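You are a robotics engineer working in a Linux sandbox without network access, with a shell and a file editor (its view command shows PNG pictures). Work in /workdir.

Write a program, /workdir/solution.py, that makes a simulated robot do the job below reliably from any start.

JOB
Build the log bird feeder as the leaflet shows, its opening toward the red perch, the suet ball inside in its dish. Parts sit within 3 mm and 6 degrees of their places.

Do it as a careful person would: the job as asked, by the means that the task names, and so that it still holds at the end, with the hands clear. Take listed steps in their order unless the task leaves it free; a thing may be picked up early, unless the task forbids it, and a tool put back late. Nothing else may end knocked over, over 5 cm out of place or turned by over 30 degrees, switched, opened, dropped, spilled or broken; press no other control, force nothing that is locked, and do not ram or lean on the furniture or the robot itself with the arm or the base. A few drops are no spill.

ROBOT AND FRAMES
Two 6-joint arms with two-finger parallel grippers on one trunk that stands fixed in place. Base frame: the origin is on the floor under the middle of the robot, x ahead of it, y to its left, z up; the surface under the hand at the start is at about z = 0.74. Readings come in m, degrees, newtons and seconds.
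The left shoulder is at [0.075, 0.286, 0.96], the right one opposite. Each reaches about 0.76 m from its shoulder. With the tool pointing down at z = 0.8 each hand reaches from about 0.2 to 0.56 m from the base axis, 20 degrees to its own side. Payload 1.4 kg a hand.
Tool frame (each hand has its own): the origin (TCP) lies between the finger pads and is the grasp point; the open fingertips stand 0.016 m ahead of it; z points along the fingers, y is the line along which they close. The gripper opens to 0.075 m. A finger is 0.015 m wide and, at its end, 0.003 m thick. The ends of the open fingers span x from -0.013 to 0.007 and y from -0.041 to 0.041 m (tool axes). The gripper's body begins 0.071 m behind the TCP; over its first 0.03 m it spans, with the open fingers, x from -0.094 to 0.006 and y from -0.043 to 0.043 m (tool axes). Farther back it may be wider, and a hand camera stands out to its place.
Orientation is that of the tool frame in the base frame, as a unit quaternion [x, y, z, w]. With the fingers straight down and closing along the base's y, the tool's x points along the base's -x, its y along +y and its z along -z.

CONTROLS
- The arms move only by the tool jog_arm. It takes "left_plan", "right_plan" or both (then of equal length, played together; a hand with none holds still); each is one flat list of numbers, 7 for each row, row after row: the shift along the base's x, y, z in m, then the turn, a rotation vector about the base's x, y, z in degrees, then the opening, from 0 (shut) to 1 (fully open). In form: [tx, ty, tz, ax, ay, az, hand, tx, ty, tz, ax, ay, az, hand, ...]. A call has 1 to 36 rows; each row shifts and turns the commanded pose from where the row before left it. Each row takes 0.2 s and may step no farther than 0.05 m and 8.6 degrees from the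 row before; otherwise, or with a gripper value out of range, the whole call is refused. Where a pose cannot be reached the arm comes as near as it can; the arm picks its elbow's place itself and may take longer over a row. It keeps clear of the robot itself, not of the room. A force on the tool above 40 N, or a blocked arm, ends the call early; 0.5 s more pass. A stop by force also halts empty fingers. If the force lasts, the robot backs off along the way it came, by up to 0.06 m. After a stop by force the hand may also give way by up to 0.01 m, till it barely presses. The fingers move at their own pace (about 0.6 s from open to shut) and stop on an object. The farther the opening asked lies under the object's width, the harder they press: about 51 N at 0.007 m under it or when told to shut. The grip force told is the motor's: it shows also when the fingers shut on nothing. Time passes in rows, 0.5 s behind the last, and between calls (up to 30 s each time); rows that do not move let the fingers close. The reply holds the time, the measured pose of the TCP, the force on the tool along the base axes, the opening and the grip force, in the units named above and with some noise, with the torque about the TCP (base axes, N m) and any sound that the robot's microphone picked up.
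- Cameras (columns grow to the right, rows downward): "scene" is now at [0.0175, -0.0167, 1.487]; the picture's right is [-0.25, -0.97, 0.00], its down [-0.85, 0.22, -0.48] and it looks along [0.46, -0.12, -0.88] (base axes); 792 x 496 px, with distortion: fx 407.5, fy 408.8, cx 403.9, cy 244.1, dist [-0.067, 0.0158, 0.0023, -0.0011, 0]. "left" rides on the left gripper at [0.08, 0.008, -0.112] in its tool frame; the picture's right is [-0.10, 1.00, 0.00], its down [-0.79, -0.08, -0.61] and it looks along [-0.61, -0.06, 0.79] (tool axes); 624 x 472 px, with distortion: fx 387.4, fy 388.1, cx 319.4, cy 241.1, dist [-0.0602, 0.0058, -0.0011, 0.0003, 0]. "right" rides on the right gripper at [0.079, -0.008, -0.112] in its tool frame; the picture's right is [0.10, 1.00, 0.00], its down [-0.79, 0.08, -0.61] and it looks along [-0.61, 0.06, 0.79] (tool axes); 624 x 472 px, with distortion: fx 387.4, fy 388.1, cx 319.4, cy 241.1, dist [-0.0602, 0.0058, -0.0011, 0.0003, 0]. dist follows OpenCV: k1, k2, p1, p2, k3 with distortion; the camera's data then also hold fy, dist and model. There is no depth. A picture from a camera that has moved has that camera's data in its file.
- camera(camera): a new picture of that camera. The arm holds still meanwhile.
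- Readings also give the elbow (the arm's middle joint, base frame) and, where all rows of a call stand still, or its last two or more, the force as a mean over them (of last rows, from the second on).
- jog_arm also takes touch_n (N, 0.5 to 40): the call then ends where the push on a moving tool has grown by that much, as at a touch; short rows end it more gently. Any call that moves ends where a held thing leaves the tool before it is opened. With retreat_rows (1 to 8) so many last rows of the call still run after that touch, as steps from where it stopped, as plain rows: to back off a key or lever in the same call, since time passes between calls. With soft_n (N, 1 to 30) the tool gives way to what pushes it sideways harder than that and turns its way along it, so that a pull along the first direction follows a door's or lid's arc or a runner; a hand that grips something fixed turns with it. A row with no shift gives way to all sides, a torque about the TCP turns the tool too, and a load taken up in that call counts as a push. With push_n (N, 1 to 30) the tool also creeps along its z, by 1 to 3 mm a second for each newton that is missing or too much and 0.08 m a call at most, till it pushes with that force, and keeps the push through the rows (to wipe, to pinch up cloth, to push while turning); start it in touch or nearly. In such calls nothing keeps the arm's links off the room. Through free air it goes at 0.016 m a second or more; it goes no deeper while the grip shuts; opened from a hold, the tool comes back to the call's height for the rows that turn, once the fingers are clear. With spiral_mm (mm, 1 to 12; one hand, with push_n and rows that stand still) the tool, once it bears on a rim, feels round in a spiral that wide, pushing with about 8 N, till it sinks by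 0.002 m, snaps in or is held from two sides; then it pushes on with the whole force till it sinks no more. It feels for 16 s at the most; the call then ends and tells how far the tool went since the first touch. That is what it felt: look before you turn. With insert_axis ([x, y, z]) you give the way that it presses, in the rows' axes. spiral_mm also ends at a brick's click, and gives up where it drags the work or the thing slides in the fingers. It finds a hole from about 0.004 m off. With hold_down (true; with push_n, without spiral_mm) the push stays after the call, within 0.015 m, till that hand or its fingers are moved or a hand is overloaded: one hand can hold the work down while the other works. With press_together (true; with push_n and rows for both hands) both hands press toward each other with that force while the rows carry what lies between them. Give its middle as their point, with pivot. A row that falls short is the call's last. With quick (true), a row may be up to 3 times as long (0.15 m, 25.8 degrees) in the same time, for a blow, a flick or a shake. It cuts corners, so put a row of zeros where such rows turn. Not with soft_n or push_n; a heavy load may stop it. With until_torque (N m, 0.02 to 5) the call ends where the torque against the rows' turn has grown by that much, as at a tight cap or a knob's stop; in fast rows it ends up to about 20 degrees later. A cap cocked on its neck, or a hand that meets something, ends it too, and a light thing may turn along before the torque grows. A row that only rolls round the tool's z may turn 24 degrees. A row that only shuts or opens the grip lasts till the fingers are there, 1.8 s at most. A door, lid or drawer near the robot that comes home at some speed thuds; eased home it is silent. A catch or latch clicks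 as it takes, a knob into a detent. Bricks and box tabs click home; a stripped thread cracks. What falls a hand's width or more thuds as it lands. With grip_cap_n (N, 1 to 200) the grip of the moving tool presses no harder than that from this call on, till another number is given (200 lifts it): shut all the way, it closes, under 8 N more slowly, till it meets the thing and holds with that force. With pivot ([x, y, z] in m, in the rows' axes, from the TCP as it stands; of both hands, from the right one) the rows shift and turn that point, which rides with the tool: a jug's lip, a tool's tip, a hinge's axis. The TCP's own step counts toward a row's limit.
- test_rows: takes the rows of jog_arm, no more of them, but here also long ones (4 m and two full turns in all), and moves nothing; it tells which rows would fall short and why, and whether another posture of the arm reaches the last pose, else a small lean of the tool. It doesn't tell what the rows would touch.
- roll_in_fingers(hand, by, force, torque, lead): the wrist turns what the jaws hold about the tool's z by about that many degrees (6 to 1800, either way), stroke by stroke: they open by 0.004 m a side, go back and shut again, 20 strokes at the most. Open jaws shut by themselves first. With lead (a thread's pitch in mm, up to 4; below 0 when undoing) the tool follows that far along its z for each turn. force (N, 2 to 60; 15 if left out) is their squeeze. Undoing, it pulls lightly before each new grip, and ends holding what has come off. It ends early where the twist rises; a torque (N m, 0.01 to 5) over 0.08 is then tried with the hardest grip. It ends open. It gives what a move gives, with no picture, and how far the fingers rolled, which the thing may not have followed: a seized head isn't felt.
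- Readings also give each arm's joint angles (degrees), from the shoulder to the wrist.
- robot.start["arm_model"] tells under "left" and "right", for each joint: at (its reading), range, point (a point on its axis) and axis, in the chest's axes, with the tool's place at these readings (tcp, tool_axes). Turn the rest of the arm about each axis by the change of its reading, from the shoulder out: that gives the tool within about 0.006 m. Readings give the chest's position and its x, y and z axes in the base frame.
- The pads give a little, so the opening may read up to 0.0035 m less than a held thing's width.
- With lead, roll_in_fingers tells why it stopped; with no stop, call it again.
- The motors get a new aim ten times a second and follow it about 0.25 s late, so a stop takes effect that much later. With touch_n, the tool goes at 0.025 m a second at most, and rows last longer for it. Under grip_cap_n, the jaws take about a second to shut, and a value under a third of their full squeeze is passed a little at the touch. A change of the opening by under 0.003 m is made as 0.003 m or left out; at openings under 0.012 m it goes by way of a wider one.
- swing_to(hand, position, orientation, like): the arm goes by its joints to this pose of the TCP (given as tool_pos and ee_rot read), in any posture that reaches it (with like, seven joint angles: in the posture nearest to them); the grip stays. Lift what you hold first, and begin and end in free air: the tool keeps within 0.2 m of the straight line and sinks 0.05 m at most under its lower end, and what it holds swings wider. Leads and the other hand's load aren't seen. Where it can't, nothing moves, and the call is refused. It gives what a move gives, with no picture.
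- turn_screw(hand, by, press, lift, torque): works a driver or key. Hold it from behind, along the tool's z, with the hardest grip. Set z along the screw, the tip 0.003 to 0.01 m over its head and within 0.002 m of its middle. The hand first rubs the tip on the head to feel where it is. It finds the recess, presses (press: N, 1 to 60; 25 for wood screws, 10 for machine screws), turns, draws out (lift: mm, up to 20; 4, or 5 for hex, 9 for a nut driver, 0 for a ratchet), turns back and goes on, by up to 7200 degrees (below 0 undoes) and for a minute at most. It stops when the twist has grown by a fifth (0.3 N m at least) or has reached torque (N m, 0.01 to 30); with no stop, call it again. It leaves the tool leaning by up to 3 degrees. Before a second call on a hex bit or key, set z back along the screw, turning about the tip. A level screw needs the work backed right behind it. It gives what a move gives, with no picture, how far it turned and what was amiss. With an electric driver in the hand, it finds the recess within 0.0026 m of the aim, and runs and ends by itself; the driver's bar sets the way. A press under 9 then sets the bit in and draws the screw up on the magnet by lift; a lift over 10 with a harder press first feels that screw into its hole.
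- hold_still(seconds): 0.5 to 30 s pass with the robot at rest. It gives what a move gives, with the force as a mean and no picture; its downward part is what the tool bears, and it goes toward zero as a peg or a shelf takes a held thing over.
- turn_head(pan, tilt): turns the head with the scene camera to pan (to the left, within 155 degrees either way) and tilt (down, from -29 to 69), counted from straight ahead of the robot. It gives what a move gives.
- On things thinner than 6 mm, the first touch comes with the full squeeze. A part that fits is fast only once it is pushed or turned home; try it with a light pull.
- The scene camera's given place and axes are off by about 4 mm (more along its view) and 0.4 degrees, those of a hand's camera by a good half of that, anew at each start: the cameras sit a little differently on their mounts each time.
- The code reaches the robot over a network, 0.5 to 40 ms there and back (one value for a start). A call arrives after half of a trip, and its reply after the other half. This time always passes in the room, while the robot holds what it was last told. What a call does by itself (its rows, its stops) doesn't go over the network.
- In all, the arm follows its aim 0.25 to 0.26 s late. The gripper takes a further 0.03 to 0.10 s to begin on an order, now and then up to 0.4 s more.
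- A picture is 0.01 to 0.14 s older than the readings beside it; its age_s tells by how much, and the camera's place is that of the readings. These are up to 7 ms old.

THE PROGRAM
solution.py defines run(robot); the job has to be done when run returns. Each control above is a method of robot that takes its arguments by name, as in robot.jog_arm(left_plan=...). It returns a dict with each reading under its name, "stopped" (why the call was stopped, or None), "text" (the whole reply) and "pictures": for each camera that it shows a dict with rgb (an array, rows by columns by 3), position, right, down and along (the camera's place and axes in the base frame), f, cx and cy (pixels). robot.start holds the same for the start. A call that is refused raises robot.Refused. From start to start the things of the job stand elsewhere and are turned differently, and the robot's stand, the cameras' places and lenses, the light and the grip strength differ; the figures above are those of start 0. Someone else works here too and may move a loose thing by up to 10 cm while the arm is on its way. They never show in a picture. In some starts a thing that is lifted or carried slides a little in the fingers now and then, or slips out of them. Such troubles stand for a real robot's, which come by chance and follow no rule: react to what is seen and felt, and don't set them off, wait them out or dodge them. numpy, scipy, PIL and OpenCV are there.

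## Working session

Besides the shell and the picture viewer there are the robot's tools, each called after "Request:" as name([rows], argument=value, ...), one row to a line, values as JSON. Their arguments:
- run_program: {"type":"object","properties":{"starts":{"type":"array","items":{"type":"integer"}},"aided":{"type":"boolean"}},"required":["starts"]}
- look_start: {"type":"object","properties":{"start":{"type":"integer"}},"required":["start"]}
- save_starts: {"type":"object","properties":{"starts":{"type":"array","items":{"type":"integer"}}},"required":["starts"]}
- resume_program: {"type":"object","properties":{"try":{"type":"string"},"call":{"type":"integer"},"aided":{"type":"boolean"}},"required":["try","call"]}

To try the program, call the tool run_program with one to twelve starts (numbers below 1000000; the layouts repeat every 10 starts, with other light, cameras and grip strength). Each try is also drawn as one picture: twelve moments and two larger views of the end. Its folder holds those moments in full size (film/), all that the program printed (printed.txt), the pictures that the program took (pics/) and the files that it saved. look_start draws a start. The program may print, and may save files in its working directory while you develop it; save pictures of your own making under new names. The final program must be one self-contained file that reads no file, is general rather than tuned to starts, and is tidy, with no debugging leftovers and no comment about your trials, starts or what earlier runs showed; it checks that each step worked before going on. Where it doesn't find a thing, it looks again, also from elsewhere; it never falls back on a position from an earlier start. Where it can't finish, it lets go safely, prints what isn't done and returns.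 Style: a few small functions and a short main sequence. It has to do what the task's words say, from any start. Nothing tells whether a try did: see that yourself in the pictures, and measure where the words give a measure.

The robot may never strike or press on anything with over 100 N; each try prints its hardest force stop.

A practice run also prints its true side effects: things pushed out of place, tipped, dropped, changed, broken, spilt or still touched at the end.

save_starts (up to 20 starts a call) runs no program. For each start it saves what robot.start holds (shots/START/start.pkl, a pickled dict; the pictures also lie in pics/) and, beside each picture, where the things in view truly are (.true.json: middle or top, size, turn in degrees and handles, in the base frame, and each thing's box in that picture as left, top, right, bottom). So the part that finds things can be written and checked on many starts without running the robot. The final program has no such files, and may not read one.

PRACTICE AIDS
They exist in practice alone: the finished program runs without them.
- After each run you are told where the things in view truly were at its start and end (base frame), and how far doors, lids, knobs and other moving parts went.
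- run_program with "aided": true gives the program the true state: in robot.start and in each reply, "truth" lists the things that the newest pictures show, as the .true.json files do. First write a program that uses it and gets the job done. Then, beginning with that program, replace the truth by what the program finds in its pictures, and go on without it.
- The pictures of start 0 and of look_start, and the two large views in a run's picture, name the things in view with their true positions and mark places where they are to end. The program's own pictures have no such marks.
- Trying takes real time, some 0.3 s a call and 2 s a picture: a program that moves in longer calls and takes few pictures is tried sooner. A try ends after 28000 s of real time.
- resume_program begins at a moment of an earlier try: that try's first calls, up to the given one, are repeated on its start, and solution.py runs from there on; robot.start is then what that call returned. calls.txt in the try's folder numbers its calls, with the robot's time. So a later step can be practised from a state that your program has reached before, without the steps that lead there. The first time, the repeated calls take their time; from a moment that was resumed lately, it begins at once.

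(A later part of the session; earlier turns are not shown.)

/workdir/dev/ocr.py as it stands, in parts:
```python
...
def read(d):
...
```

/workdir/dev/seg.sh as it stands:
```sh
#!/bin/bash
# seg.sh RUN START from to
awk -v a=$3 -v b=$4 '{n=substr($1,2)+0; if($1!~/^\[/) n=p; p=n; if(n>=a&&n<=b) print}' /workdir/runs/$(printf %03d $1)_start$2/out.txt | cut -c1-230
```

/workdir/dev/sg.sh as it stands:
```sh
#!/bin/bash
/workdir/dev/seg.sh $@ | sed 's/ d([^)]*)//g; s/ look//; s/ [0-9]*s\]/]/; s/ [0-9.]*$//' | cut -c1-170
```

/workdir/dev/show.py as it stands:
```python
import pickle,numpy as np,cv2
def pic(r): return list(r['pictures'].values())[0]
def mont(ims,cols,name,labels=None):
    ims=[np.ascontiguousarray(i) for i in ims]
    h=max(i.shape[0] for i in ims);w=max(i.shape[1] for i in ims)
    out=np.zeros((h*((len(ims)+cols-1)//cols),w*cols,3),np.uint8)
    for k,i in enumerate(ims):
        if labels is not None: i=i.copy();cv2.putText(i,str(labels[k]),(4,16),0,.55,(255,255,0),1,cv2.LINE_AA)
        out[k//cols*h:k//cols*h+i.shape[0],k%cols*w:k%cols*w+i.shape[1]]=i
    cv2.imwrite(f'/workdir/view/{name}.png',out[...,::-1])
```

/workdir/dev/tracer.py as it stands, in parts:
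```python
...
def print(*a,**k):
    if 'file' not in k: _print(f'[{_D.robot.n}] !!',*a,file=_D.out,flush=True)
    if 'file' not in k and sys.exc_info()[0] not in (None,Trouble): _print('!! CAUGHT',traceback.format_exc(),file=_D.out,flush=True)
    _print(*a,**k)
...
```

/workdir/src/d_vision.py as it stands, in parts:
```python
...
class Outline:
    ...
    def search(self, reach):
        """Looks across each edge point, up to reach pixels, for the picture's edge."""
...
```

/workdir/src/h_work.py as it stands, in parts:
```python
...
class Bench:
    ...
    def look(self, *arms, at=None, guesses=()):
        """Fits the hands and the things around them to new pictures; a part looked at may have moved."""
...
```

```bash
cd /workdir/dev; cat tracer.py
```

```text
"""debug wrapper: exec'd after the sources; logs to out.txt, saves overlays and bench state"""
import time,pickle,os,traceback,sys
sys.path.insert(0,'/workdir/dev')
from rec import Rec
np.set_printoptions(precision=1,suppress=True,linewidth=250,floatmode='fixed')
_U=np.array([1e3,1e3,1e3,1/DEG,1/DEG,1/DEG])
_KIND={'pale cross log':'cross','long log':'long','corner stub':'stub','pale gable':'gable','dark ridge beam':'ridge','shingle roof panel':'roof','red bell turret':'turret','green feed dish':'dish','suet ball':'ball','feeder base':'base'}
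class _D: pass
def P(*a): print(f'[{_D.robot.n} {time.time()-_D.t0:.0f}s]',*a,file=_D.out,flush=True)
def _draw(o,s=1.5):
    v=o.view; im=cv2.resize((255*(v.rgb/255)**.7).astype(np.uint8),None,fx=s,fy=s,interpolation=cv2.INTER_CUBIC)
    if len(o.points):
      for p,r in zip(v.project(o.placed()[0]),o.rim): cv2.circle(im,tuple(np.round(((p+.5)*s-.5)*8).astype(int)),7,(0,255,255) if r else (0,0,255),-1,cv2.LINE_AA,3)
    return im
def _f(v): return '('+' '.join(f'{x:.1f}' for x in v)+')'
def _i(v): return '('+' '.join(f'{x:.0f}' for x in v)+')'
def _desc(T): return f"{_i(T[:3,3]*1e3)} tilt{math.degrees(math.acos(np.clip(-T[2,2],-1,1))):.0f} lean{math.degrees(math.asin(np.clip(T[2,1],-1,1))):.0f}"
class _Pk(pickle.Pickler):
    def persistent_id(s,o):
        if o is _D.robot: return 'robot'
        if isinstance(o,Shape): return next(k for k,v in SHAPES.items() if v is o)
        if isinstance(o,(Outline,View)): return 'none'
        if isinstance(o,type) and globals().get(o.__name__) is o: return 'class:'+o.__name__
def _state(b):
    os.makedirs('st',exist_ok=True); _Pk(open(f'st/{_D.robot.n}.pkl','wb')).dump(b)
def load_state(path,robot):
    class Up(pickle.Unpickler):
        def persistent_load(s,i): return robot if i=='robot' else None if i=='none' else globals()[i[6:]] if i.startswith('class:') else SHAPES[i]
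    b=Up(open(path,'rb')).load(); b.outlines=[]; return b
def _wrap(owner,name,before=None,after=None):
    g=globals(); f=getattr(owner,name) if owner else g.get(name)
    if f is None: return
    def w(*a,**k):
        c=before(*a,**k) if before else None
        r=f(*a,**k)
        if after: after(r,c,*a,**k)
        return r
    setattr(owner,name,w) if owner else g.__setitem__(name,w)
def _look_b(b,*arms,**k): _state(b); return [a.hand.local for a in arms],time.process_time()
def _look_a(r,c,b,*arms,**k):
    t=f'  look {"".join(a.side[0] for a in arms)} sup'+'/'.join(f'{o.support(b.things)[0]:.2f}'[1:] for o in b.outlines)+' '+' '.join('d'+_f(offset(T,a.hand.local)*_U) for T,a in zip(c[0],arms))
    p=_D.part
    if p is not None:
        t+=' part'+','.join('{:.2f}/{:.0f}'.format(*o.support([p]))[1:] for o in b.outlines)
        for a in b.arms:
            if a.held: t+=' pinch'+_f(offset(PINCH,a.pinch.local)*_U)
        if _D.goal: t+=' err'+_f(_D.goal()*_U)
        tr=[x for x in (_D.robot.truth or []) if _KIND.get(x['name'])==p.kind]
        if tr and p.parent:
            x=min(tr,key=lambda x:length(x['centre']-p.world[:3,3])); t+=f" T{_i((apply(p.world,p.shape.middle)-x['centre'])*1e3)}"
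    P(t,'F'+_i(arms[0].force),f'{time.process_time()-c[1]:.1f}')
    os.makedirs('o',exist_ok=True)
    for i,o in enumerate(b.outlines): cv2.imwrite(f'o/{_D.robot.n}{"bc"[i-1] if i else ""}.jpg',_draw(o)[...,::-1],[1,85])
def _stock_a(r,c,b,v,*a,**k):
    new=[t for t in b.things if t not in c]; gone=[t for t in c if t not in b.things]
    if b.seated and b.outlines: P('  seats',' '.join('{}:{:.2f}/{:.0f}'.format(n,*b.support([p])) for n,p in b.seated.items()))
    P('survey',r,len(b.things),'gone',[t.kind for t in gone],'new',[(t.kind,_i(t.world[:3,3]*1e3),round(t.world[2,2],1)) for t in new] if c else len(new))
    os.makedirs('o',exist_ok=True); cv2.imwrite(f'o/{_D.robot.n}.jpg',_draw(Outline(v,b.things),2)[...,::-1],[1,85])
def _stock_b(b,v,*a,**k): _state(b); return list(b.things)
def _pick_b(b,arm,part,pick,*a):
    _D.part=part; W=[None]
    _D.goal=lambda: offset(part.world@(pick.tools if part.parent else pick.approach),arm.hand.world)
    P('PICK',part.kind,arm.side,_desc(part.world@pick.approach),f'c{pick.cost:.1f} at{_i((pick.tools@PINCH)[:3,3]*1e3)} w{pick.width*1e3:.0f} o{pick.opening*1e3:.0f} mis{math.degrees(math.acos(min(1,pick.approach[:3,1]@pick.tools[:3,1]))):.0f} q{_i(arm.angles_for(part.world@pick.approach)/DEG)}')
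def _put_b(name):
    def f(b,arm,target,*a):
        p=_D.part=arm.held; _D.goal=lambda: offset(target,p.world); T=target@inverse(arm.held_pose())
        if name=='HAND': tk=[x for x in b.arms if x is not arm][0]; _D.goal=lambda: offset(p.world@a[0].tools,tk.hand.world); P('taker',_desc(target@a[0].tools),_i(tk.angles_for(target@a[0].tools)/DEG),'at',_i((a[0].tools@PINCH)[:3,3]*1e3))
        P(name,p.kind,arm.side,_desc(T),'q'+_i(arm.angles_for(T)/DEG))
    return f
_wrap(Bench,'look',_look_b,_look_a); _wrap(Bench,'take_stock',_stock_b,_stock_a)
_wrap(None,'pick_up',_pick_b); _wrap(None,'set_in',_put_b('SEAT')); _wrap(None,'set_down',_put_b('DOWN')); _wrap(None,'hand_over',_put_b('HAND'))
_wrap(None,'close_on',None,lambda r,c,arm,*a,**k:P(f'  shut {arm.opening*1e3:.1f}',_D.robot.last[arm.side+'_finger_force'],'F'+_i(arm.force)))
_wrap(None,'advance',lambda b,*a:(_state(b),P('=== STEP',b.due.number,b.due.kind)))
_wrap(None,'refit',lambda v,p,m,*a:m.local,lambda r,c,v,p,m,*a:r and P('  REFIT',p.kind,_f(offset(c,m.local)*_U)))
def _chk(b,arm,part,step):
    _D.goal=lambda: min((offset(T,part.local) for T in step.seat@symmetries(part.kind)),key=lambda e:length(e[3:])); P('  CHECK')
_wrap(None,'check_seat',_chk)
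def _loc(r,c,clues,kind,*a):
    P('  LOCATE',kind,r and (_i(r.middle*1e3),'up',_f(r.world[2,:3]),'flat' if lies_flat(r) else 'propped'),f'{time.process_time()-c:.0f}s')
    for i,c in enumerate(clues if r else []): cv2.imwrite(f'o/{_D.robot.n}L{i}.jpg',_draw(Outline(c.view,[r],a[1]))[...,::-1],[1,85])
_wrap(None,'locate',lambda *a:time.process_time(),_loc)
_wrap(Arm,'find_fingers',None,lambda r,c,a,p:P('MOUNT',a.side,_f(offset(MOUNTS[a.side],a.camera.local)*_U)))
def _dn(b,arm,part): _D.part=part; _D.goal=None; P('DRAG',part.kind,arm.side,_i(part.middle*1e3))
_wrap(None,'draw_near',_dn)
_wrap(Bench,'measure_house',None,lambda r,c,b,*a:P('HOUSE',' '.join(f'{s.kind[0]}{s.number}'+_f(b.base.world[:2,:3]@b.off_place(s)*1e3) for s in b.stacked)))
_run=run; _print=print
def print(*a,**k):
    if 'file' not in k: _print(f'[{_D.robot.n}] !!',*a,file=_D.out,flush=True)
    if 'file' not in k and sys.exc_info()[0] not in (None,Trouble): _print('!! CAUGHT',traceback.format_exc(),file=_D.out,flush=True)
    _print(*a,**k)
def run(robot):
    _D.robot=Rec(robot); _D.t0=time.time(); _D.out=open('out.txt','w'); _D.part=_D.goal=None; _D.robot.log=P
    try: (globals().get('dev_run') or _run)(_D.robot)
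    except Exception: P(traceback.format_exc()); _print("CRASH",traceback.format_exc()[-150:])
    finally: P(f'END robot {_D.robot.spent:.0f}s cpu {time.process_time():.0f}s')
```

```bash
cd /workdir/dev; ls; cat x2.py | head -40; cat build.py; cat replay.py; cat st.py
```

```text
__pycache__
a_.py
armerr.py
armerr2.py
armerr3.py
aud.py
bias.py
bm.py
build.py
calib_shapes.py
col1.py
det.py
dims.pkl
dims.py
drift.py
drifty.py
e.py
ed.py
ends.pkl
exp.py
fin.py
fing.pkl
fing.py
geo.py
ha.py
hd.py
heads.pkl
hov.py
kin.py
layouts.pkl
lf.py
lg.sh
lib.py
loc.py
mkend.py
mont.py
ocr.py
ov.py
pf.py
plan.py
pm.py
rd.py
reach.py
rec.py
rect.py
replay.py
scenes.pkl
seg.sh
seq.py
sg.sh
show.py
smoke.py
st.py
t.py
t2.py
t3.py
tb.py
tr.py
tracer.py
vo.py
x1.py
x2.py
x3.py
x4.py
"""practice only: the program itself lets parts fall now and then, and takes the hardest part first"""
_dice=np.random.default_rng(); _P_DROP=0.35; _MAX_STEP=17
def dev_run(robot):
    jog=robot.jog_arm
    def jog_arm(**k):
        for side in SIDE:
            if side+'_plan' in k:
                p=np.array(k[side+'_plan']).reshape(-1,7); o=robot.last[side+'_opening']
                if _D.armed and _D.part.kind!='dish' and p[-1,6]==0 and o>.004 and len(p)>=7 and length(p[:,:3].sum(0))>.1 and robot.n>_D.quiet and _dice.random()<_P_DROP:
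                    n=_dice.integers(3,len(p)); p=np.vstack([p[:n+1],np.zeros((2,7))]); p[n:n+2,6]=min(1,(o+.008)/.075); _D.quiet=robot.n+45
                    r=jog(**{side+'_plan':p.ravel().tolist()}); P('DEVDROP at',_i(np.array(r[side+'_tool_pos'])*1e3))
                    return dict(r,stopped='dev drop')
        return jog(**k)
    robot.jog_arm=jog_arm; _D.quiet=0; _D.armed=False
    global walled_in_later
    old=walled_in_later
    def walled_in_later(b):
        far=[p for p in b.loose('roof') if p.world[0,3]>.68]
        _D.armed=not far
        return far[0] if far else old(b)
    _run(robot)
import glob,sys
src='\n\n'.join(open(f).read().rstrip('\n')+'\n' for f in sorted(glob.glob('/workdir/src/*.py')))
if 'final' not in sys.argv:
    src+='\n\n'+open('/workdir/dev/tracer.py').read()
    for f in sys.argv[1:]: src+='\n'+open(f).read()
open('/workdir/solution.py','w').write(src); compile(src,'s','exec'); print(src.count('\n'),'lines')
from lib import *
from rec import load
import os
BASE_Y=[-.2,-.2,0,-.2,-.2,-.25,-.25,-.2,-.15,-.15]
class Fake:
    Refused=RuntimeError
    def __init__(s,R): s.R=R; s.n=0; s.start=R[0][2]
    def camera(s,camera):
        s.n+=1; assert s.R[s.n][0]=='camera' and s.R[s.n][1]['camera']==camera,(s.n,s.R[s.n][:2],camera); return s.R[s.n][2]
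class Run:
    def __init__(s,name):
        r,st=name.split('_'); s.d=f'/workdir/runs/{int(r):03d}_start{st}'; s.R=list(load(s.d+'/rec.pkl')); s.robot=Fake(s.R)
        s.states=sorted(int(f[:-4]) for f in os.listdir(s.d+'/st'))
        s.base=np.array([.505,BASE_Y[int(st)%10]])
    def state(s,n):
        robot=s.robot; robot.n=n
        class Up(pickle.Unpickler):
            def persistent_load(_,i): return robot if i=='robot' else None if i=='none' else globals()[i[6:]] if i.startswith('class:') else SHAPES[i]
        b=Up(open(f'{s.d}/st/{n}.pkl','rb')).load(); b.outlines=[]; return b
    def cams(s,n):
        c=[]
        while n+1<len(s.R) and s.R[n+1][0]=='camera' and (not c or n not in s.states): n+=1; c.append(s.R[n][1]['camera'])
        return c
    def truth(s,n,body):
        tr=[t for t in s.R[n][2].get('truth') or [] if KIND.get(t['name'])==body.kind]
        c=apply(body.world,body.shape.middle)
        t=min(tr,key=lambda t:length(t['centre']-c),default=None)
        return t if t and length(t['centre']-c)<.04 else None
import re,glob,sys,numpy as np,collections
runs=sys.argv[1].split(','); kinds=sys.argv[2:]
D={'dish':7,'ball':20,'ridge':16,'roof':12}; S=collections.defaultdict(list)
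for r in runs:
  for d in sorted(glob.glob(f'/workdir/runs/{int(r):03d}_start*')):
    L=open(d+'/out.txt').read().split('\n'); i=0
    for i,l in enumerate(L):
        m=re.search(r'^\[(\d+).*SEAT (\w+) (\w)\w+ \((.*?)\) (tilt\S+ lean\S+)',l)
        if not m: continue
        k=m[2]; E=[]
        for x in L[i+1:]:
            if 'CHECK' in x or '!!' in x: end='' if 'CHECK' in x else 'TROUBLE'; break
            e=re.search(r'^\[(\d+).* look.*part(\S+).*err\((.*?)\).*F\((.*?)\)',x)
            if e: E.append((int(e[1]),np.array(e[3].split(),float),e[4],e[2]))
        st=[j for j in range(2,len(E)) if j==len(E)-1 or E[j+1][0]-E[j][0]>3]
        S[k].append((len(st),len(E)))
        if k in kinds or (len(st)>1 and 'multi' in kinds): print(d[-4:],m[1],k,m[3],m[5],len(E),E[-1][3] if E else '',end,' | '.join(' '.join('%.1f'%v for v in E[j-1][1][:2])+' > '+' '.join('%.1f'%v for v in E[j][1][:3]) for j in st[:3]))
for k,v in S.items(): v=np.array(v); print(k,len(v),'multi',(v[:,0]>1).sum(),'looks',v[:,1].mean().round(1))
```

```bash
cd /workdir/dev; cat > rf.py <<'E'
import re,glob,sys,numpy as np,math
rows=[]
for r in sys.argv[1].split(','):
  for d in sorted(glob.glob(f'/workdir/runs/{int(r):03d}_start*')):
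    try: L=open(d+'/out.txt').read().split('\n')
    except: continue
    for i,l in enumerate(L):
        m=re.search(r'^\[(\d+).*SEAT roof (\w)\w+ \((.*?)\) tilt(\S+) lean(\S+) q\((.*?)\)',l)
        if not m: continue
        E=[]
        for x in L[i+1:]:
            if 'CHECK' in x or '!!' in x: end='' if 'CHECK' in x else x.split('Trouble:')[-1][:40]; break
            e=re.search(r'^\[(\d+).* look.*part(\S+).*err\((.*?)\).*F\((.*?)\)',x)
            if e: E.append((int(e[1]),np.array(e[3].split(),float)))
        st=[j for j in range(2,len(E)) if j==len(E)-1 or E[j+1][0]-E[j][0]>3]
        if not st: continue
        a=math.degrees(math.acos(min(1,math.cos(math.radians(float(m[4])))/math.cos(math.radians(float(m[5]))))))
        def H(ls):
            for x in ls:
                if 'HOUSE' in x and 'g12' in x: return np.array([re.search(g+r'\((.*?)\)',x)[1].split() for g in('g11','g12')],float).mean(0)
        h0,h1=H(L[:i][::-1]),H(L[i:])
        j=st[0]
        rows.append(('F' if int(m[3].split()[0])<500 else 'B',round(a),r,d.split('start')[1],m[1],m[2],len(st),'q',m[6],' > '.join(' '.join('%.1f'%v for v in E[k][1][:3]) for k in range(max(j-2,1),j+1)),'' if h0 is None or h1 is None else np.round(h1-h0,1),end))
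for r in sorted(rows,key=lambda r:r[:2]): print(*r)
E
python rf.py 27,28,29
```

```text
B 39 27 4001 518 r 1 q -19 41 111 -24 57 -75 -0.0 0.5 16.0 > -1.7 -0.6 5.0 > -1.5 -0.8 0.5  
B 39 27 4003 633 r 1 q -20 39 114 -26 56 -74 0.3 0.1 15.1 > -1.2 1.3 4.6 > 0.5 2.9 0.6  
B 39 27 4004 628 r 1 q -18 44 105 -18 56 -75 0.0 1.2 13.1 > 0.9 1.9 4.5 > -0.7 1.1 0.3  
B 39 27 4006 508 r 1 q -27 43 103 -11 64 -63 0.5 0.4 13.7 > -0.2 0.4 4.1 > 1.6 2.3 -0.5  
B 54 28 5006 530 r 1 q -27 54 82 20 77 -43 -1.3 0.7 13.5 > -0.1 0.4 4.6 > -0.3 0.1 -0.0  
B 54 29 6001 722 r 1 q -20 49 95 -4 71 -64 0.3 -1.1 14.6 > 1.3 -0.4 5.2 > 1.3 -0.6 0.3 [-0.2 -0.1] 
B 54 29 6003 602 r 1 q -20 46 99 -6 69 -61 -1.1 1.1 12.6 > -1.2 1.0 3.9 > -0.3 0.5 -1.6 [0.  0.1] 
B 55 27 2000 594 r 1 q -20 47 97 -2 71 -55 0.2 1.1 13.6 > 0.4 0.5 3.2 > -0.6 0.5 -1.1  
B 55 27 4007 512 r 1 q -21 49 96 -2 72 -60 0.2 -0.3 14.5 > -1.4 -0.1 3.1 > -4.4 -2.4 -1.8  
B 55 29 6005 539 r 1 q -26 54 81 24 74 -42 -0.8 0.8 13.4 > 0.1 1.3 4.3 > 0.4 1.8 -0.7 [-1.8 -0.1] 
B 55 29 6006 541 r 1 q -27 53 83 19 77 -44 -1.4 0.2 13.2 > -0.5 0.3 3.4 > -0.7 0.3 -1.6 [-1.   0.2] 
B 55 29 6008 578 r 1 q -14 46 105 -23 65 -80 0.1 -0.3 14.6 > 0.2 -1.5 3.4 > -1.0 -2.6 -1.2 [0.  0.2] 
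B 55 29 6013 531 r 1 q -20 48 97 -2 71 -59 0.7 0.8 12.9 > -0.5 0.1 4.1 > 0.5 0.6 -0.7 [-0.1  0.2] 
B 57 27 4008 581 r 1 q -14 57 88 -12 69 -77 0.2 0.7 13.5 > 0.5 1.0 3.9 > 0.0 0.3 -0.7  
B 57 27 4010 542 r 1 q -20 58 81 3 73 -55 0.7 0.8 12.4 > -1.1 0.0 5.2 > -0.4 0.7 -0.1  
B 57 28 5004 571 r 1 q -18 65 70 9 72 -64 -0.0 0.9 12.7 > 0.4 0.8 3.1 > -0.1 0.5 -0.7  
B 57 28 5009 570 r 1 q -15 54 93 -18 69 -73 0.5 0.6 14.2 > -0.4 -0.2 3.3 > 0.2 0.7 -0.1  
B 57 28 5019 607 r 1 q -14 53 94 -19 68 -74 0.3 0.8 14.4 > -0.5 0.7 3.3 > 0.0 1.3 -0.9  
B 57 29 6009 623 r 1 q -14 53 93 -17 69 -72 -0.3 -0.1 14.3 > 0.4 0.4 3.5 > 0.2 0.2 -0.4 [ 0.  -0.1] 
B 58 27 4000 582 r 1 q -19 57 82 2 72 -56 -0.8 0.4 13.9 > -0.4 -0.1 4.5 > 0.6 1.1 -1.0  
B 58 28 5000 597 r 1 q -20 57 81 4 72 -54 0.3 0.0 13.6 > -0.2 0.9 4.2 > 0.1 1.6 -0.2  
B 58 28 5001 494 r 1 q -20 51 92 2 72 -61 -0.8 1.0 13.9 > -0.9 -0.5 2.9 > -3.8 -7.1 -2.0  
B 58 28 5005 510 r 1 q -25 68 59 33 76 -41 -0.4 1.1 16.0 > -0.8 0.7 4.5 > -0.0 0.8 -0.7  
B 58 28 5007 522 r 1 q -20 59 79 4 74 -60 -0.1 -0.2 15.3 > 0.1 1.5 4.7 > -0.0 0.7 0.0  
B 58 29 6000 639 r 1 q -20 58 80 6 73 -52 -0.2 1.5 14.8 > 0.1 0.1 4.0 > 0.3 0.6 -1.0 [-0.   0.1] 
B 58 29 6002 600 r 1 q 4 53 101 -44 53 -95 0.1 0.2 13.1 > -0.1 1.4 6.0 > -0.5 1.4 0.9 [-0.2  2. ] 
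B 58 29 6004 668 r 1 q -19 64 70 10 72 -62 -0.2 0.7 14.5 > -0.0 0.9 4.4 > 0.4 0.4 -1.1 [-0.4  0.2] 
B 59 28 5008 490 r 1 q -14 57 88 -14 69 -78 -0.3 0.5 13.1 > 0.3 0.7 5.0 > -0.4 0.9 0.6  
B 59 29 6007 565 r 1 q -20 60 79 3 74 -60 -0.5 1.1 13.0 > 1.1 1.4 4.8 > 0.7 1.9 -0.3 [-0.8  0.1] 
B 60 27 4005 535 r 2 q -24 70 56 37 76 -39 3.6 -3.4 10.8 > 0.4 0.7 13.3 > -1.2 2.6 10.2  
B 60 27 4009 522 r 1 q -16 46 102 -13 71 -67 -0.2 0.7 15.4 > 0.5 0.6 5.3 > 1.1 1.3 -0.4  
B 60 28 5013 520 r 1 q -19 59 80 4 72 -59 0.3 1.2 14.6 > 0.7 -0.3 1.9 > 0.3 0.0 -1.1  
B 69 28 5002 488 r 1 q 3 53 100 -44 67 -95 -0.2 -0.8 12.4 > -0.0 1.4 6.2 > -0.1 1.7 2.4  
B 69 29 6012 537 r 1 q 3 52 101 -44 67 -95 0.9 -1.8 15.5 > 0.6 -1.0 5.8 > 0.6 -0.5 1.5 [0.1 1.3] 
B 70 27 4002 477 r 1 q 3 52 102 -45 66 -95 -0.7 -0.1 13.1 > -1.0 1.9 4.9 > -0.2 3.2 1.2  
F 0 27 4003 667 r 1 q 17 5 126 19 -5 74 1.1 -1.0 15.6 > 1.0 -0.7 4.6 > 0.5 -0.7 0.0  
F 0 29 6002 635 r 1 q 51 36 79 40 -18 42 -0.8 -0.6 14.1 > -1.7 -0.8 5.9 > -1.4 1.7 -0.4 [1.6 0.7] 
F 0 29 6003 643 r 1 q 17 5 126 19 -5 74 0.3 -0.5 14.5 > 0.4 -0.5 5.0 > -0.1 -0.7 0.2 [ 0.7 -0.1] 
F 8 28 5002 524 r 1 q 49 38 78 49 -26 40 1.0 0.2 14.8 > -2.4 -0.2 4.6 > -2.4 -0.3 -0.2  
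F 8 29 6005 684 r 1 q 5 6 126 21 6 -92 0.7 -1.3 13.9 > 0.2 1.6 5.5 > 0.1 0.3 -0.9 [4.  1.4] 
F 8 29 6012 575 r 1 q 49 37 81 47 -27 40 -1.1 3.0 12.8 > -0.9 2.0 3.1 > -0.8 2.0 -1.4 [-0.4  0.3] 
F 11 27 4002 511 r 1 q 49 38 79 50 -26 39 0.6 -1.2 12.7 > 0.1 -0.5 4.9 > -0.2 0.0 -0.1  
F 11 27 4005 576 r 1 q 13 6 123 28 -17 -100 -0.6 -0.0 15.3 > 0.0 -0.7 4.5 > -0.6 0.6 0.4  
F 11 28 5005 541 r 1 q 13 5 124 28 -17 -100 0.2 -0.3 16.1 > 0.8 0.2 5.1 > -0.2 -0.0 0.8  
F 11 28 5013 551 r 1 q 26 7 122 20 -3 67 0.4 0.2 14.9 > 0.4 -0.8 3.4 > 0.4 -0.3 -1.1  
F 11 29 6005 574 r 6 q 13 5 123 28 -17 -101 -0.7 -0.6 15.4 > 1.6 0.5 5.6 > 2.8 1.4 1.2 [4.  1.4]  the roof does not go into its seat
F 11 29 6013 568 r 1 q 26 8 122 20 -3 67 -0.1 0.1 13.9 > 0.6 -0.4 4.7 > 0.5 -0.3 -0.1 [0.1 0. ] 
F 23 29 6004 802 l 1 q -55 47 63 32 5 -40 1.0 -0.3 14.5 > 0.4 1.6 6.6 > -0.5 1.0 0.9 [2.8 2.2] 
F 26 27 2000 630 r 1 q 1 2 130 17 26 93 -0.9 -1.3 15.8 > 1.0 -0.1 4.6 > 0.6 0.3 -1.6  
F 26 27 4000 615 r 1 q 2 1 130 17 25 92 0.3 0.0 13.8 > -0.1 0.8 5.4 > -0.3 0.6 0.8  
F 26 28 5007 555 r 1 q 1 3 128 20 27 88 -0.2 -1.4 13.3 > -1.1 -0.2 6.1 > -1.1 0.2 1.5  
F 26 29 6000 676 r 1 q 2 1 130 18 25 92 1.1 0.2 13.1 > -0.8 0.1 6.3 > -0.1 1.2 2.4 [ 0.3 -0.4] 
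F 26 29 6007 603 r 1 q 1 2 128 20 27 88 0.1 -1.7 14.0 > -0.3 0.3 5.3 > -0.3 0.5 -0.1 [ 0.6 -0.8] 
F 27 28 5000 630 r 1 q 2 2 129 19 26 93 -0.1 0.1 15.1 > -0.7 -0.4 6.1 > -0.7 -0.4 0.8  
F 28 27 4007 547 r 1 q 1 2 129 19 27 88 0.4 0.6 13.5 > 0.1 -0.4 3.3 > -1.2 -0.3 0.6  
F 30 27 4010 573 r 1 q 3 2 129 17 28 90 0.0 -1.2 14.4 > 0.0 0.1 4.8 > 0.3 -0.1 -0.8  
F 33 27 4006 543 r 1 q -10 7 124 28 41 103 0.1 0.3 15.1 > -0.3 0.3 4.4 > -0.5 0.2 -0.3  
F 37 28 5006 563 r 1 q -13 8 124 30 45 108 -0.3 0.0 13.6 > -0.3 0.2 5.8 > 0.2 -0.4 0.3  
F 37 29 6006 576 r 1 q -13 9 122 31 45 108 -0.9 -1.0 14.8 > -2.5 -0.3 5.7 > 0.9 -0.4 -0.3 [-0.2  0.2] 
F 37 29 6008 634 r 1 q 6 5 129 14 35 78 0.9 0.2 13.1 > -0.9 0.6 5.9 > -0.5 2.9 1.0 [ 1.3 -0.8] 
F 48 28 5008 526 r 1 q 4 8 129 12 46 80 -0.3 -0.2 15.2 > -0.8 -0.3 5.4 > -1.0 -0.2 0.0  
F 49 29 6001 759 r 1 q -6 12 123 25 53 98 0.2 0.9 13.1 > -2.2 1.1 5.5 > -2.3 2.3 0.5 [0.  0.1] 
F 49 29 6004 705 r 6 q -5 16 119 31 51 100 2.3 3.6 19.0 > -0.2 -0.8 14.4 > -2.2 0.2 8.1 [2.8 2.2]  the roof does not go into its seat
F 50 27 4001 549 r 1 q -6 12 123 26 53 99 0.3 -1.2 15.3 > -0.1 1.6 5.2 > -0.8 0.5 -0.5  
F 50 27 4004 662 r 1 q -5 15 120 30 52 100 -0.4 -0.7 14.1 > -0.6 0.3 4.5 > -1.0 0.8 0.3  
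F 50 27 4008 619 r 1 q 4 7 130 9 47 78 0.8 -0.5 15.5 > -0.4 1.1 5.9 > -1.2 0.8 0.8  
F 50 28 5001 525 r 1 q -6 13 123 25 53 99 1.1 -0.6 14.8 > -1.5 0.5 5.7 > -1.4 0.7 0.4  
F 50 29 6009 680 r 1 q 4 5 131 10 47 83 1.1 -0.6 13.6 > -0.6 -0.1 6.2 > -0.6 -0.3 0.6 [0.  0.3] 
F 54 27 4009 568 r 1 q 2 6 131 8 52 84 0.4 -1.3 14.4 > -0.2 1.6 5.5 > -0.3 2.0 1.4  
F 54 28 5009 613 r 2 q 2 8 131 8 52 85 2.0 -2.7 17.0 > 0.5 -0.7 15.0 > -2.3 -1.0 10.6  
F 55 28 5004 602 r 1 q -7 18 118 33 58 103 -0.7 -0.3 14.3 > 0.5 0.0 3.9 > 0.5 1.0 0.2  
F 56 28 5019 659 r 1 q 2 7 133 4 54 82 0.6 -1.7 13.3 > -0.4 0.4 5.5 > 0.2 1.4 0.1  
```

```bash
cd /workdir/dev; bash sg.sh 29 6005 566 665 | cut -c1-150 | grep -v seats
```

```text
[566] survey True 19 gone [] new []
[566] === STEP 15 roof
[566] PICK roof right (397 -707 766) tilt12 lean-0 c2.0 at(-25 -13 19) w12 o33 mis0 q(-50 68 46 53 -0 2)
[568]   r sup.57 part.54/169 err(-11.5 -3.4 -43.1 -1.1 1.4 0.4) F(1 -2 1)
[570]   r sup.58 part.58/172 err(0.4 -0.2 -2.0 0.3 0.1 -0.2) F(-3 5 1)
[572]   shut 11.1 54.8 F(3 -3 -0)
[574]   r sup.55 part.52/152 pinch(-0.8 -0.0 -2.4 -0.7 -0.3 0.2) err(1.2 0.1 0.3 0.7 0.4 -0.2) F(1 -1 -3)
[574] SEAT roof right (435 -227 893) tilt28 lean26 q(13 5 123 28 -17 -101)
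[578]   rl sup.61/.56 part.54/150,.56/94 pinch(-0.7 -0.1 -3.8 -0.7 -0.2 0.1) err(1.7 -1.5 42.8 -1.5 -0.5 1.0) F(3 0 -0)
[581]   rl sup.62/.57 part.59/149,.62/97 pinch(-0.7 -0.1 -3.3 -0.6 -0.1 0.1) err(2.7 -2.7 18.8 -1.1 -0.7 0.1) F(-0 0 1)
[584]   rl sup.58/.55 part.54/151,.58/93 pinch(-0.9 -0.1 -3.7 -0.7 -0.6 0.2) err(-0.7 -0.6 15.4 -0.1 0.1 0.2) F(-1 0 2)
[587]   rl sup.62/.53 part.60/144,.51/90 pinch(-0.5 -0.1 -3.0 -0.7 -3.2 0.0) err(1.6 0.5 5.6 0.3 -2.6 0.2) F(-1 2 4)
[590]   rl sup.63/.54 part.61/132,.51/91 pinch(-0.2 -0.1 -2.4 -0.7 -6.4 -0.1) err(2.8 1.4 1.2 0.7 -3.9 0.2) F(-3 2 7)
[594]   rl sup.61/.58 part.57/140,.65/101 pinch(-0.3 -0.1 -2.8 -0.7 -6.8 0.0) err(2.1 -2.1 18.2 -0.1 -0.5 -0.2) F(-0 -0 1)
[597]   rl sup.61/.58 part.54/141,.62/101 pinch(-0.4 -0.1 -2.6 -0.7 -6.6 0.0) err(-0.5 -1.0 13.7 0.0 0.5 0.1) F(-0 -0 1)
[600]   rl sup.61/.56 part.53/140,.59/100 pinch(-0.5 -0.1 -2.6 -0.7 -6.3 0.1) err(-0.0 -0.8 4.9 0.2 0.5 0.0) F(-9 0 6)
[603]   rl sup.60/.55 part.54/139,.61/100 pinch(-0.3 -0.1 -4.1 -0.8 -6.5 0.1) err(-0.8 -0.7 5.6 -0.1 0.1 0.2) F(-13 -2 10)
[607]   rl sup.61/.56 part.52/139,.65/103 pinch(-0.4 -0.1 -3.7 -0.8 -6.3 0.1) err(-1.9 -0.2 17.1 -0.1 -0.4 0.5) F(-1 1 2)
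[610]   rl sup.60/.56 part.51/139,.62/104 pinch(-0.7 -0.1 -3.2 -0.8 -5.8 0.1) err(-2.9 -0.7 13.9 0.1 0.3 0.1) F(-0 0 1)
[613]   rl sup.60/.54 part.52/139,.61/101 pinch(-0.6 -0.1 -3.2 -0.8 -5.9 0.1) err(-2.3 -0.0 5.8 0.3 0.2 -0.1) F(1 0 1)
[616]   rl sup.58/.53 part.49/141,.59/100 pinch(-0.7 -0.1 -3.1 -0.8 -5.1 0.0) err(-2.9 0.7 4.2 0.5 1.0 -0.2) F(-7 -2 12)
[620]   rl sup.60/.57 part.50/140,.63/103 pinch(-0.5 -0.1 -3.7 -0.8 -5.8 0.1) err(3.0 0.4 18.9 0.1 -0.5 -0.0) F(-0 1 1)
[623]   rl sup.61/.58 part.52/140,.66/103 pinch(-0.5 -0.1 -3.7 -0.7 -5.9 0.0) err(2.4 -0.7 14.9 -0.1 -0.2 0.1) F(0 1 2)
[626]   rl sup.61/.56 part.54/141,.63/103 pinch(-0.5 -0.1 -3.4 -0.7 -6.2 0.1) err(4.1 -1.2 5.7 -0.1 -0.4 -0.2) F(-3 -0 4)
[629]   rl sup.60/.56 part.54/140,.62/99 pinch(-0.4 -0.1 -4.3 -0.8 -6.5 -0.0) err(3.6 -1.2 5.4 0.3 -0.2 -0.3) F(-9 0 13)
[633]   rl sup.61/.56 part.51/140,.65/103 pinch(-0.5 -0.1 -4.0 -0.8 -5.9 -0.0) err(-0.6 0.0 17.0 -0.2 0.9 -0.2) F(1 0 1)
[636]   rl sup.60/.56 part.49/141,.64/103 pinch(-0.6 -0.1 -3.7 -0.8 -5.7 -0.1) err(1.5 1.4 14.2 0.1 0.1 -0.2) F(-0 -0 1)
[639]   rl sup.62/.57 part.50/141,.65/104 pinch(-0.7 -0.1 -3.5 -0.8 -5.6 -0.0) err(-0.6 1.7 14.5 -0.0 0.4 0.0) F(-0 1 1)
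[642]   rl sup.59/.56 part.51/141,.65/103 pinch(-0.6 -0.1 -3.7 -0.7 -6.2 -0.0) err(-1.0 0.1 6.0 -0.4 -0.0 0.2) F(-4 -0 4)
[645]   rl sup.59/.52 part.53/142,.61/103 pinch(-0.5 -0.1 -4.6 -0.8 -6.4 -0.0) err(-1.5 0.1 5.7 -0.0 0.0 0.2) F(-11 -2 15)
[649]   rl sup.60/.56 part.54/140,.66/105 pinch(-0.5 -0.1 -4.2 -0.8 -6.2 0.0) err(0.9 -4.4 17.1 -0.2 0.0 -0.1) F(0 -0 2)
[652]   rl sup.59/.56 part.50/140,.65/104 pinch(-0.7 -0.1 -3.7 -0.8 -5.7 0.0) err(0.9 -1.1 12.5 -0.0 0.3 0.1) F(-1 0 0)
[655]   rl sup.59/.56 part.49/141,.65/104 pinch(-0.7 -0.1 -3.6 -0.8 -5.8 0.0) err(-0.1 -1.5 15.6 0.0 -0.1 -0.2) F(0 -0 1)
[658]   rl sup.56/.53 part.52/141,.58/100 pinch(-0.5 -0.1 -3.7 -0.7 -6.4 0.0) err(0.5 -4.0 5.2 -0.1 -0.1 -0.0) F(-4 -1 6)
[661]   rl sup.59/.54 part.57/140,.60/100 pinch(-0.4 -0.2 -5.1 -0.8 -6.6 0.0) err(0.1 -4.1 5.3 0.1 -0.1 -0.1) F(-11 -2 13)
[662] !! Trouble: the roof does not go into its seat
```

```bash
cd /workdir/dev; cat ov.py | head -30; cat rec.py; cat lib.py
```

```text
"""ov.py RUN_startS call call ... [cols=2] [s=scale] [raw=1] [crop=x0,y0,x1,y1 (in 1.5x px)]"""
import sys,glob,cv2,numpy as np
from show import *
from rec import load
a=[x for x in sys.argv[1:] if '=' not in x]; k=dict(x.split('=') for x in sys.argv[1:] if '=' in x)
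ims=[];lab=[]
for c in a:
    if '_' in c: r,s=c.split('_'); d=f'/workdir/runs/{int(r):03d}_start{s}'; R=None; continue
    if c.endswith('r'):
        if R is None: R={i:pic(x[2])['rgb'] for i,x in enumerate(load(d+'/rec.pkl')) if x[0]=='camera' and f'{i}r' in a}
        im=cv2.resize((255*(R[int(c[:-1])]/255)**.7).astype(np.uint8),None,fx=1.5,fy=1.5,interpolation=cv2.INTER_CUBIC)
    else: im=cv2.imread(f'{d}/o/{c}.jpg')[...,::-1]
    if 'crop' in k: x0,y0,x1,y1=map(int,k['crop'].split(',')); im=im[y0:y1,x0:x1]
    s_=float(k.get('s',.8))*(936/im.shape[1] if im.shape[1]>1000 and len(a)>2 else 1)
    ims.append(cv2.resize(im,None,fx=s_,fy=s_,interpolation=cv2.INTER_AREA if s_<1 else cv2.INTER_CUBIC)); lab.append(f'{s}:{c}')
mont(ims,min(int(k.get('cols',2)),len(ims)),'a',lab)
import time,pickle,numpy as np,cv2
class Rec:
    """wraps robot: logs calls, keeps pictures on disk"""
    def __init__(s,robot): s._r=robot; s.start=robot.start; s.Refused=robot.Refused; s.n=0; s.f=open('rec.pkl','wb'); s.part=0; s.spent=0; s.last=robot.start; s.truth=robot.start.get('truth'); pickle.dump(('start',{},robot.start),s.f)
    def __getattr__(s,name):
        def call(**k):
            t=time.time(); r=getattr(s._r,name)(**k); s.n+=1; s.spent+=time.time()-t
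            if name!='camera': s.last=r
            else: s.truth=r.get('truth')
            odd={a:b for a,b in r.items() if b and not a.startswith(('left_','right_','left joints','right joints','chest','head')) and a not in('text','clock','truth','pictures','taken')}
            if odd and 'log' in s.__dict__: s.log('  ROBOT',name,odd)
            if s.f.tell()>36e6: s.part+=1; s.f=open(f'rec.pkl{s.part}','wb')
            pickle.dump((name,k,r),s.f); s.f.flush(); return r
        return call
def load(path):
    import os
    for i in range(99):
        if not os.path.exists(path+str(i or '')): return
        f=open(path+str(i or ''),'rb')
        while True:
            try: yield pickle.load(f)
            except EOFError: break
import sys,pickle,time,json,glob; sys.path.insert(0,'/workdir/dev')
for f in sorted(glob.glob('/workdir/src/*.py')): exec(compile(open(f).read(),f,'exec'))
from show import *
np.set_printoptions(precision=2,suppress=True,linewidth=190)
U=np.array([1e3,1e3,1e3,1/DEG,1/DEG,1/DEG])
KIND={'pale cross log':'cross','long log':'long','corner stub':'stub','pale gable':'gable','dark ridge beam':'ridge','shingle roof panel':'roof','red bell turret':'turret','green feed dish':'dish','suet ball':'ball'}
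def true_parts(s):
    T={}
    for c in ('scene','left','right'):
        for t in json.load(open(f'/workdir/shots/{s%10}/pics/000_{c}.true.json'))['things']: T[tuple(t['centre'])]=(KIND[t['name']],on_table(*t['centre'][:2],t['yaw']))
    return list(T.values())
def draw(o,s=2):
    v=o.view; im=cv2.resize((255*(v.rgb/255)**.7).astype(np.uint8),None,fx=s,fy=s,interpolation=cv2.INTER_CUBIC)
    at=v.project(o.placed()[0])
    for p,r in zip(at,o.rim): cv2.circle(im,tuple(np.round(((p+.5)*s-.5)*8).astype(int)),8 if s>1.2 else 3,(0,255,255) if r else (0,0,255),-1,cv2.LINE_AA,3)
    return im
def cam_pose(p): return pose(p['position'],Rotation.from_matrix(np.stack([p['right'],p['down'],p['along']],1)).as_matrix())
```

```bash
cd /workdir/dev; python ov.py 29_6005 584 584b 590 590b 603 603b s=0.85
```

```text
(no output)
```

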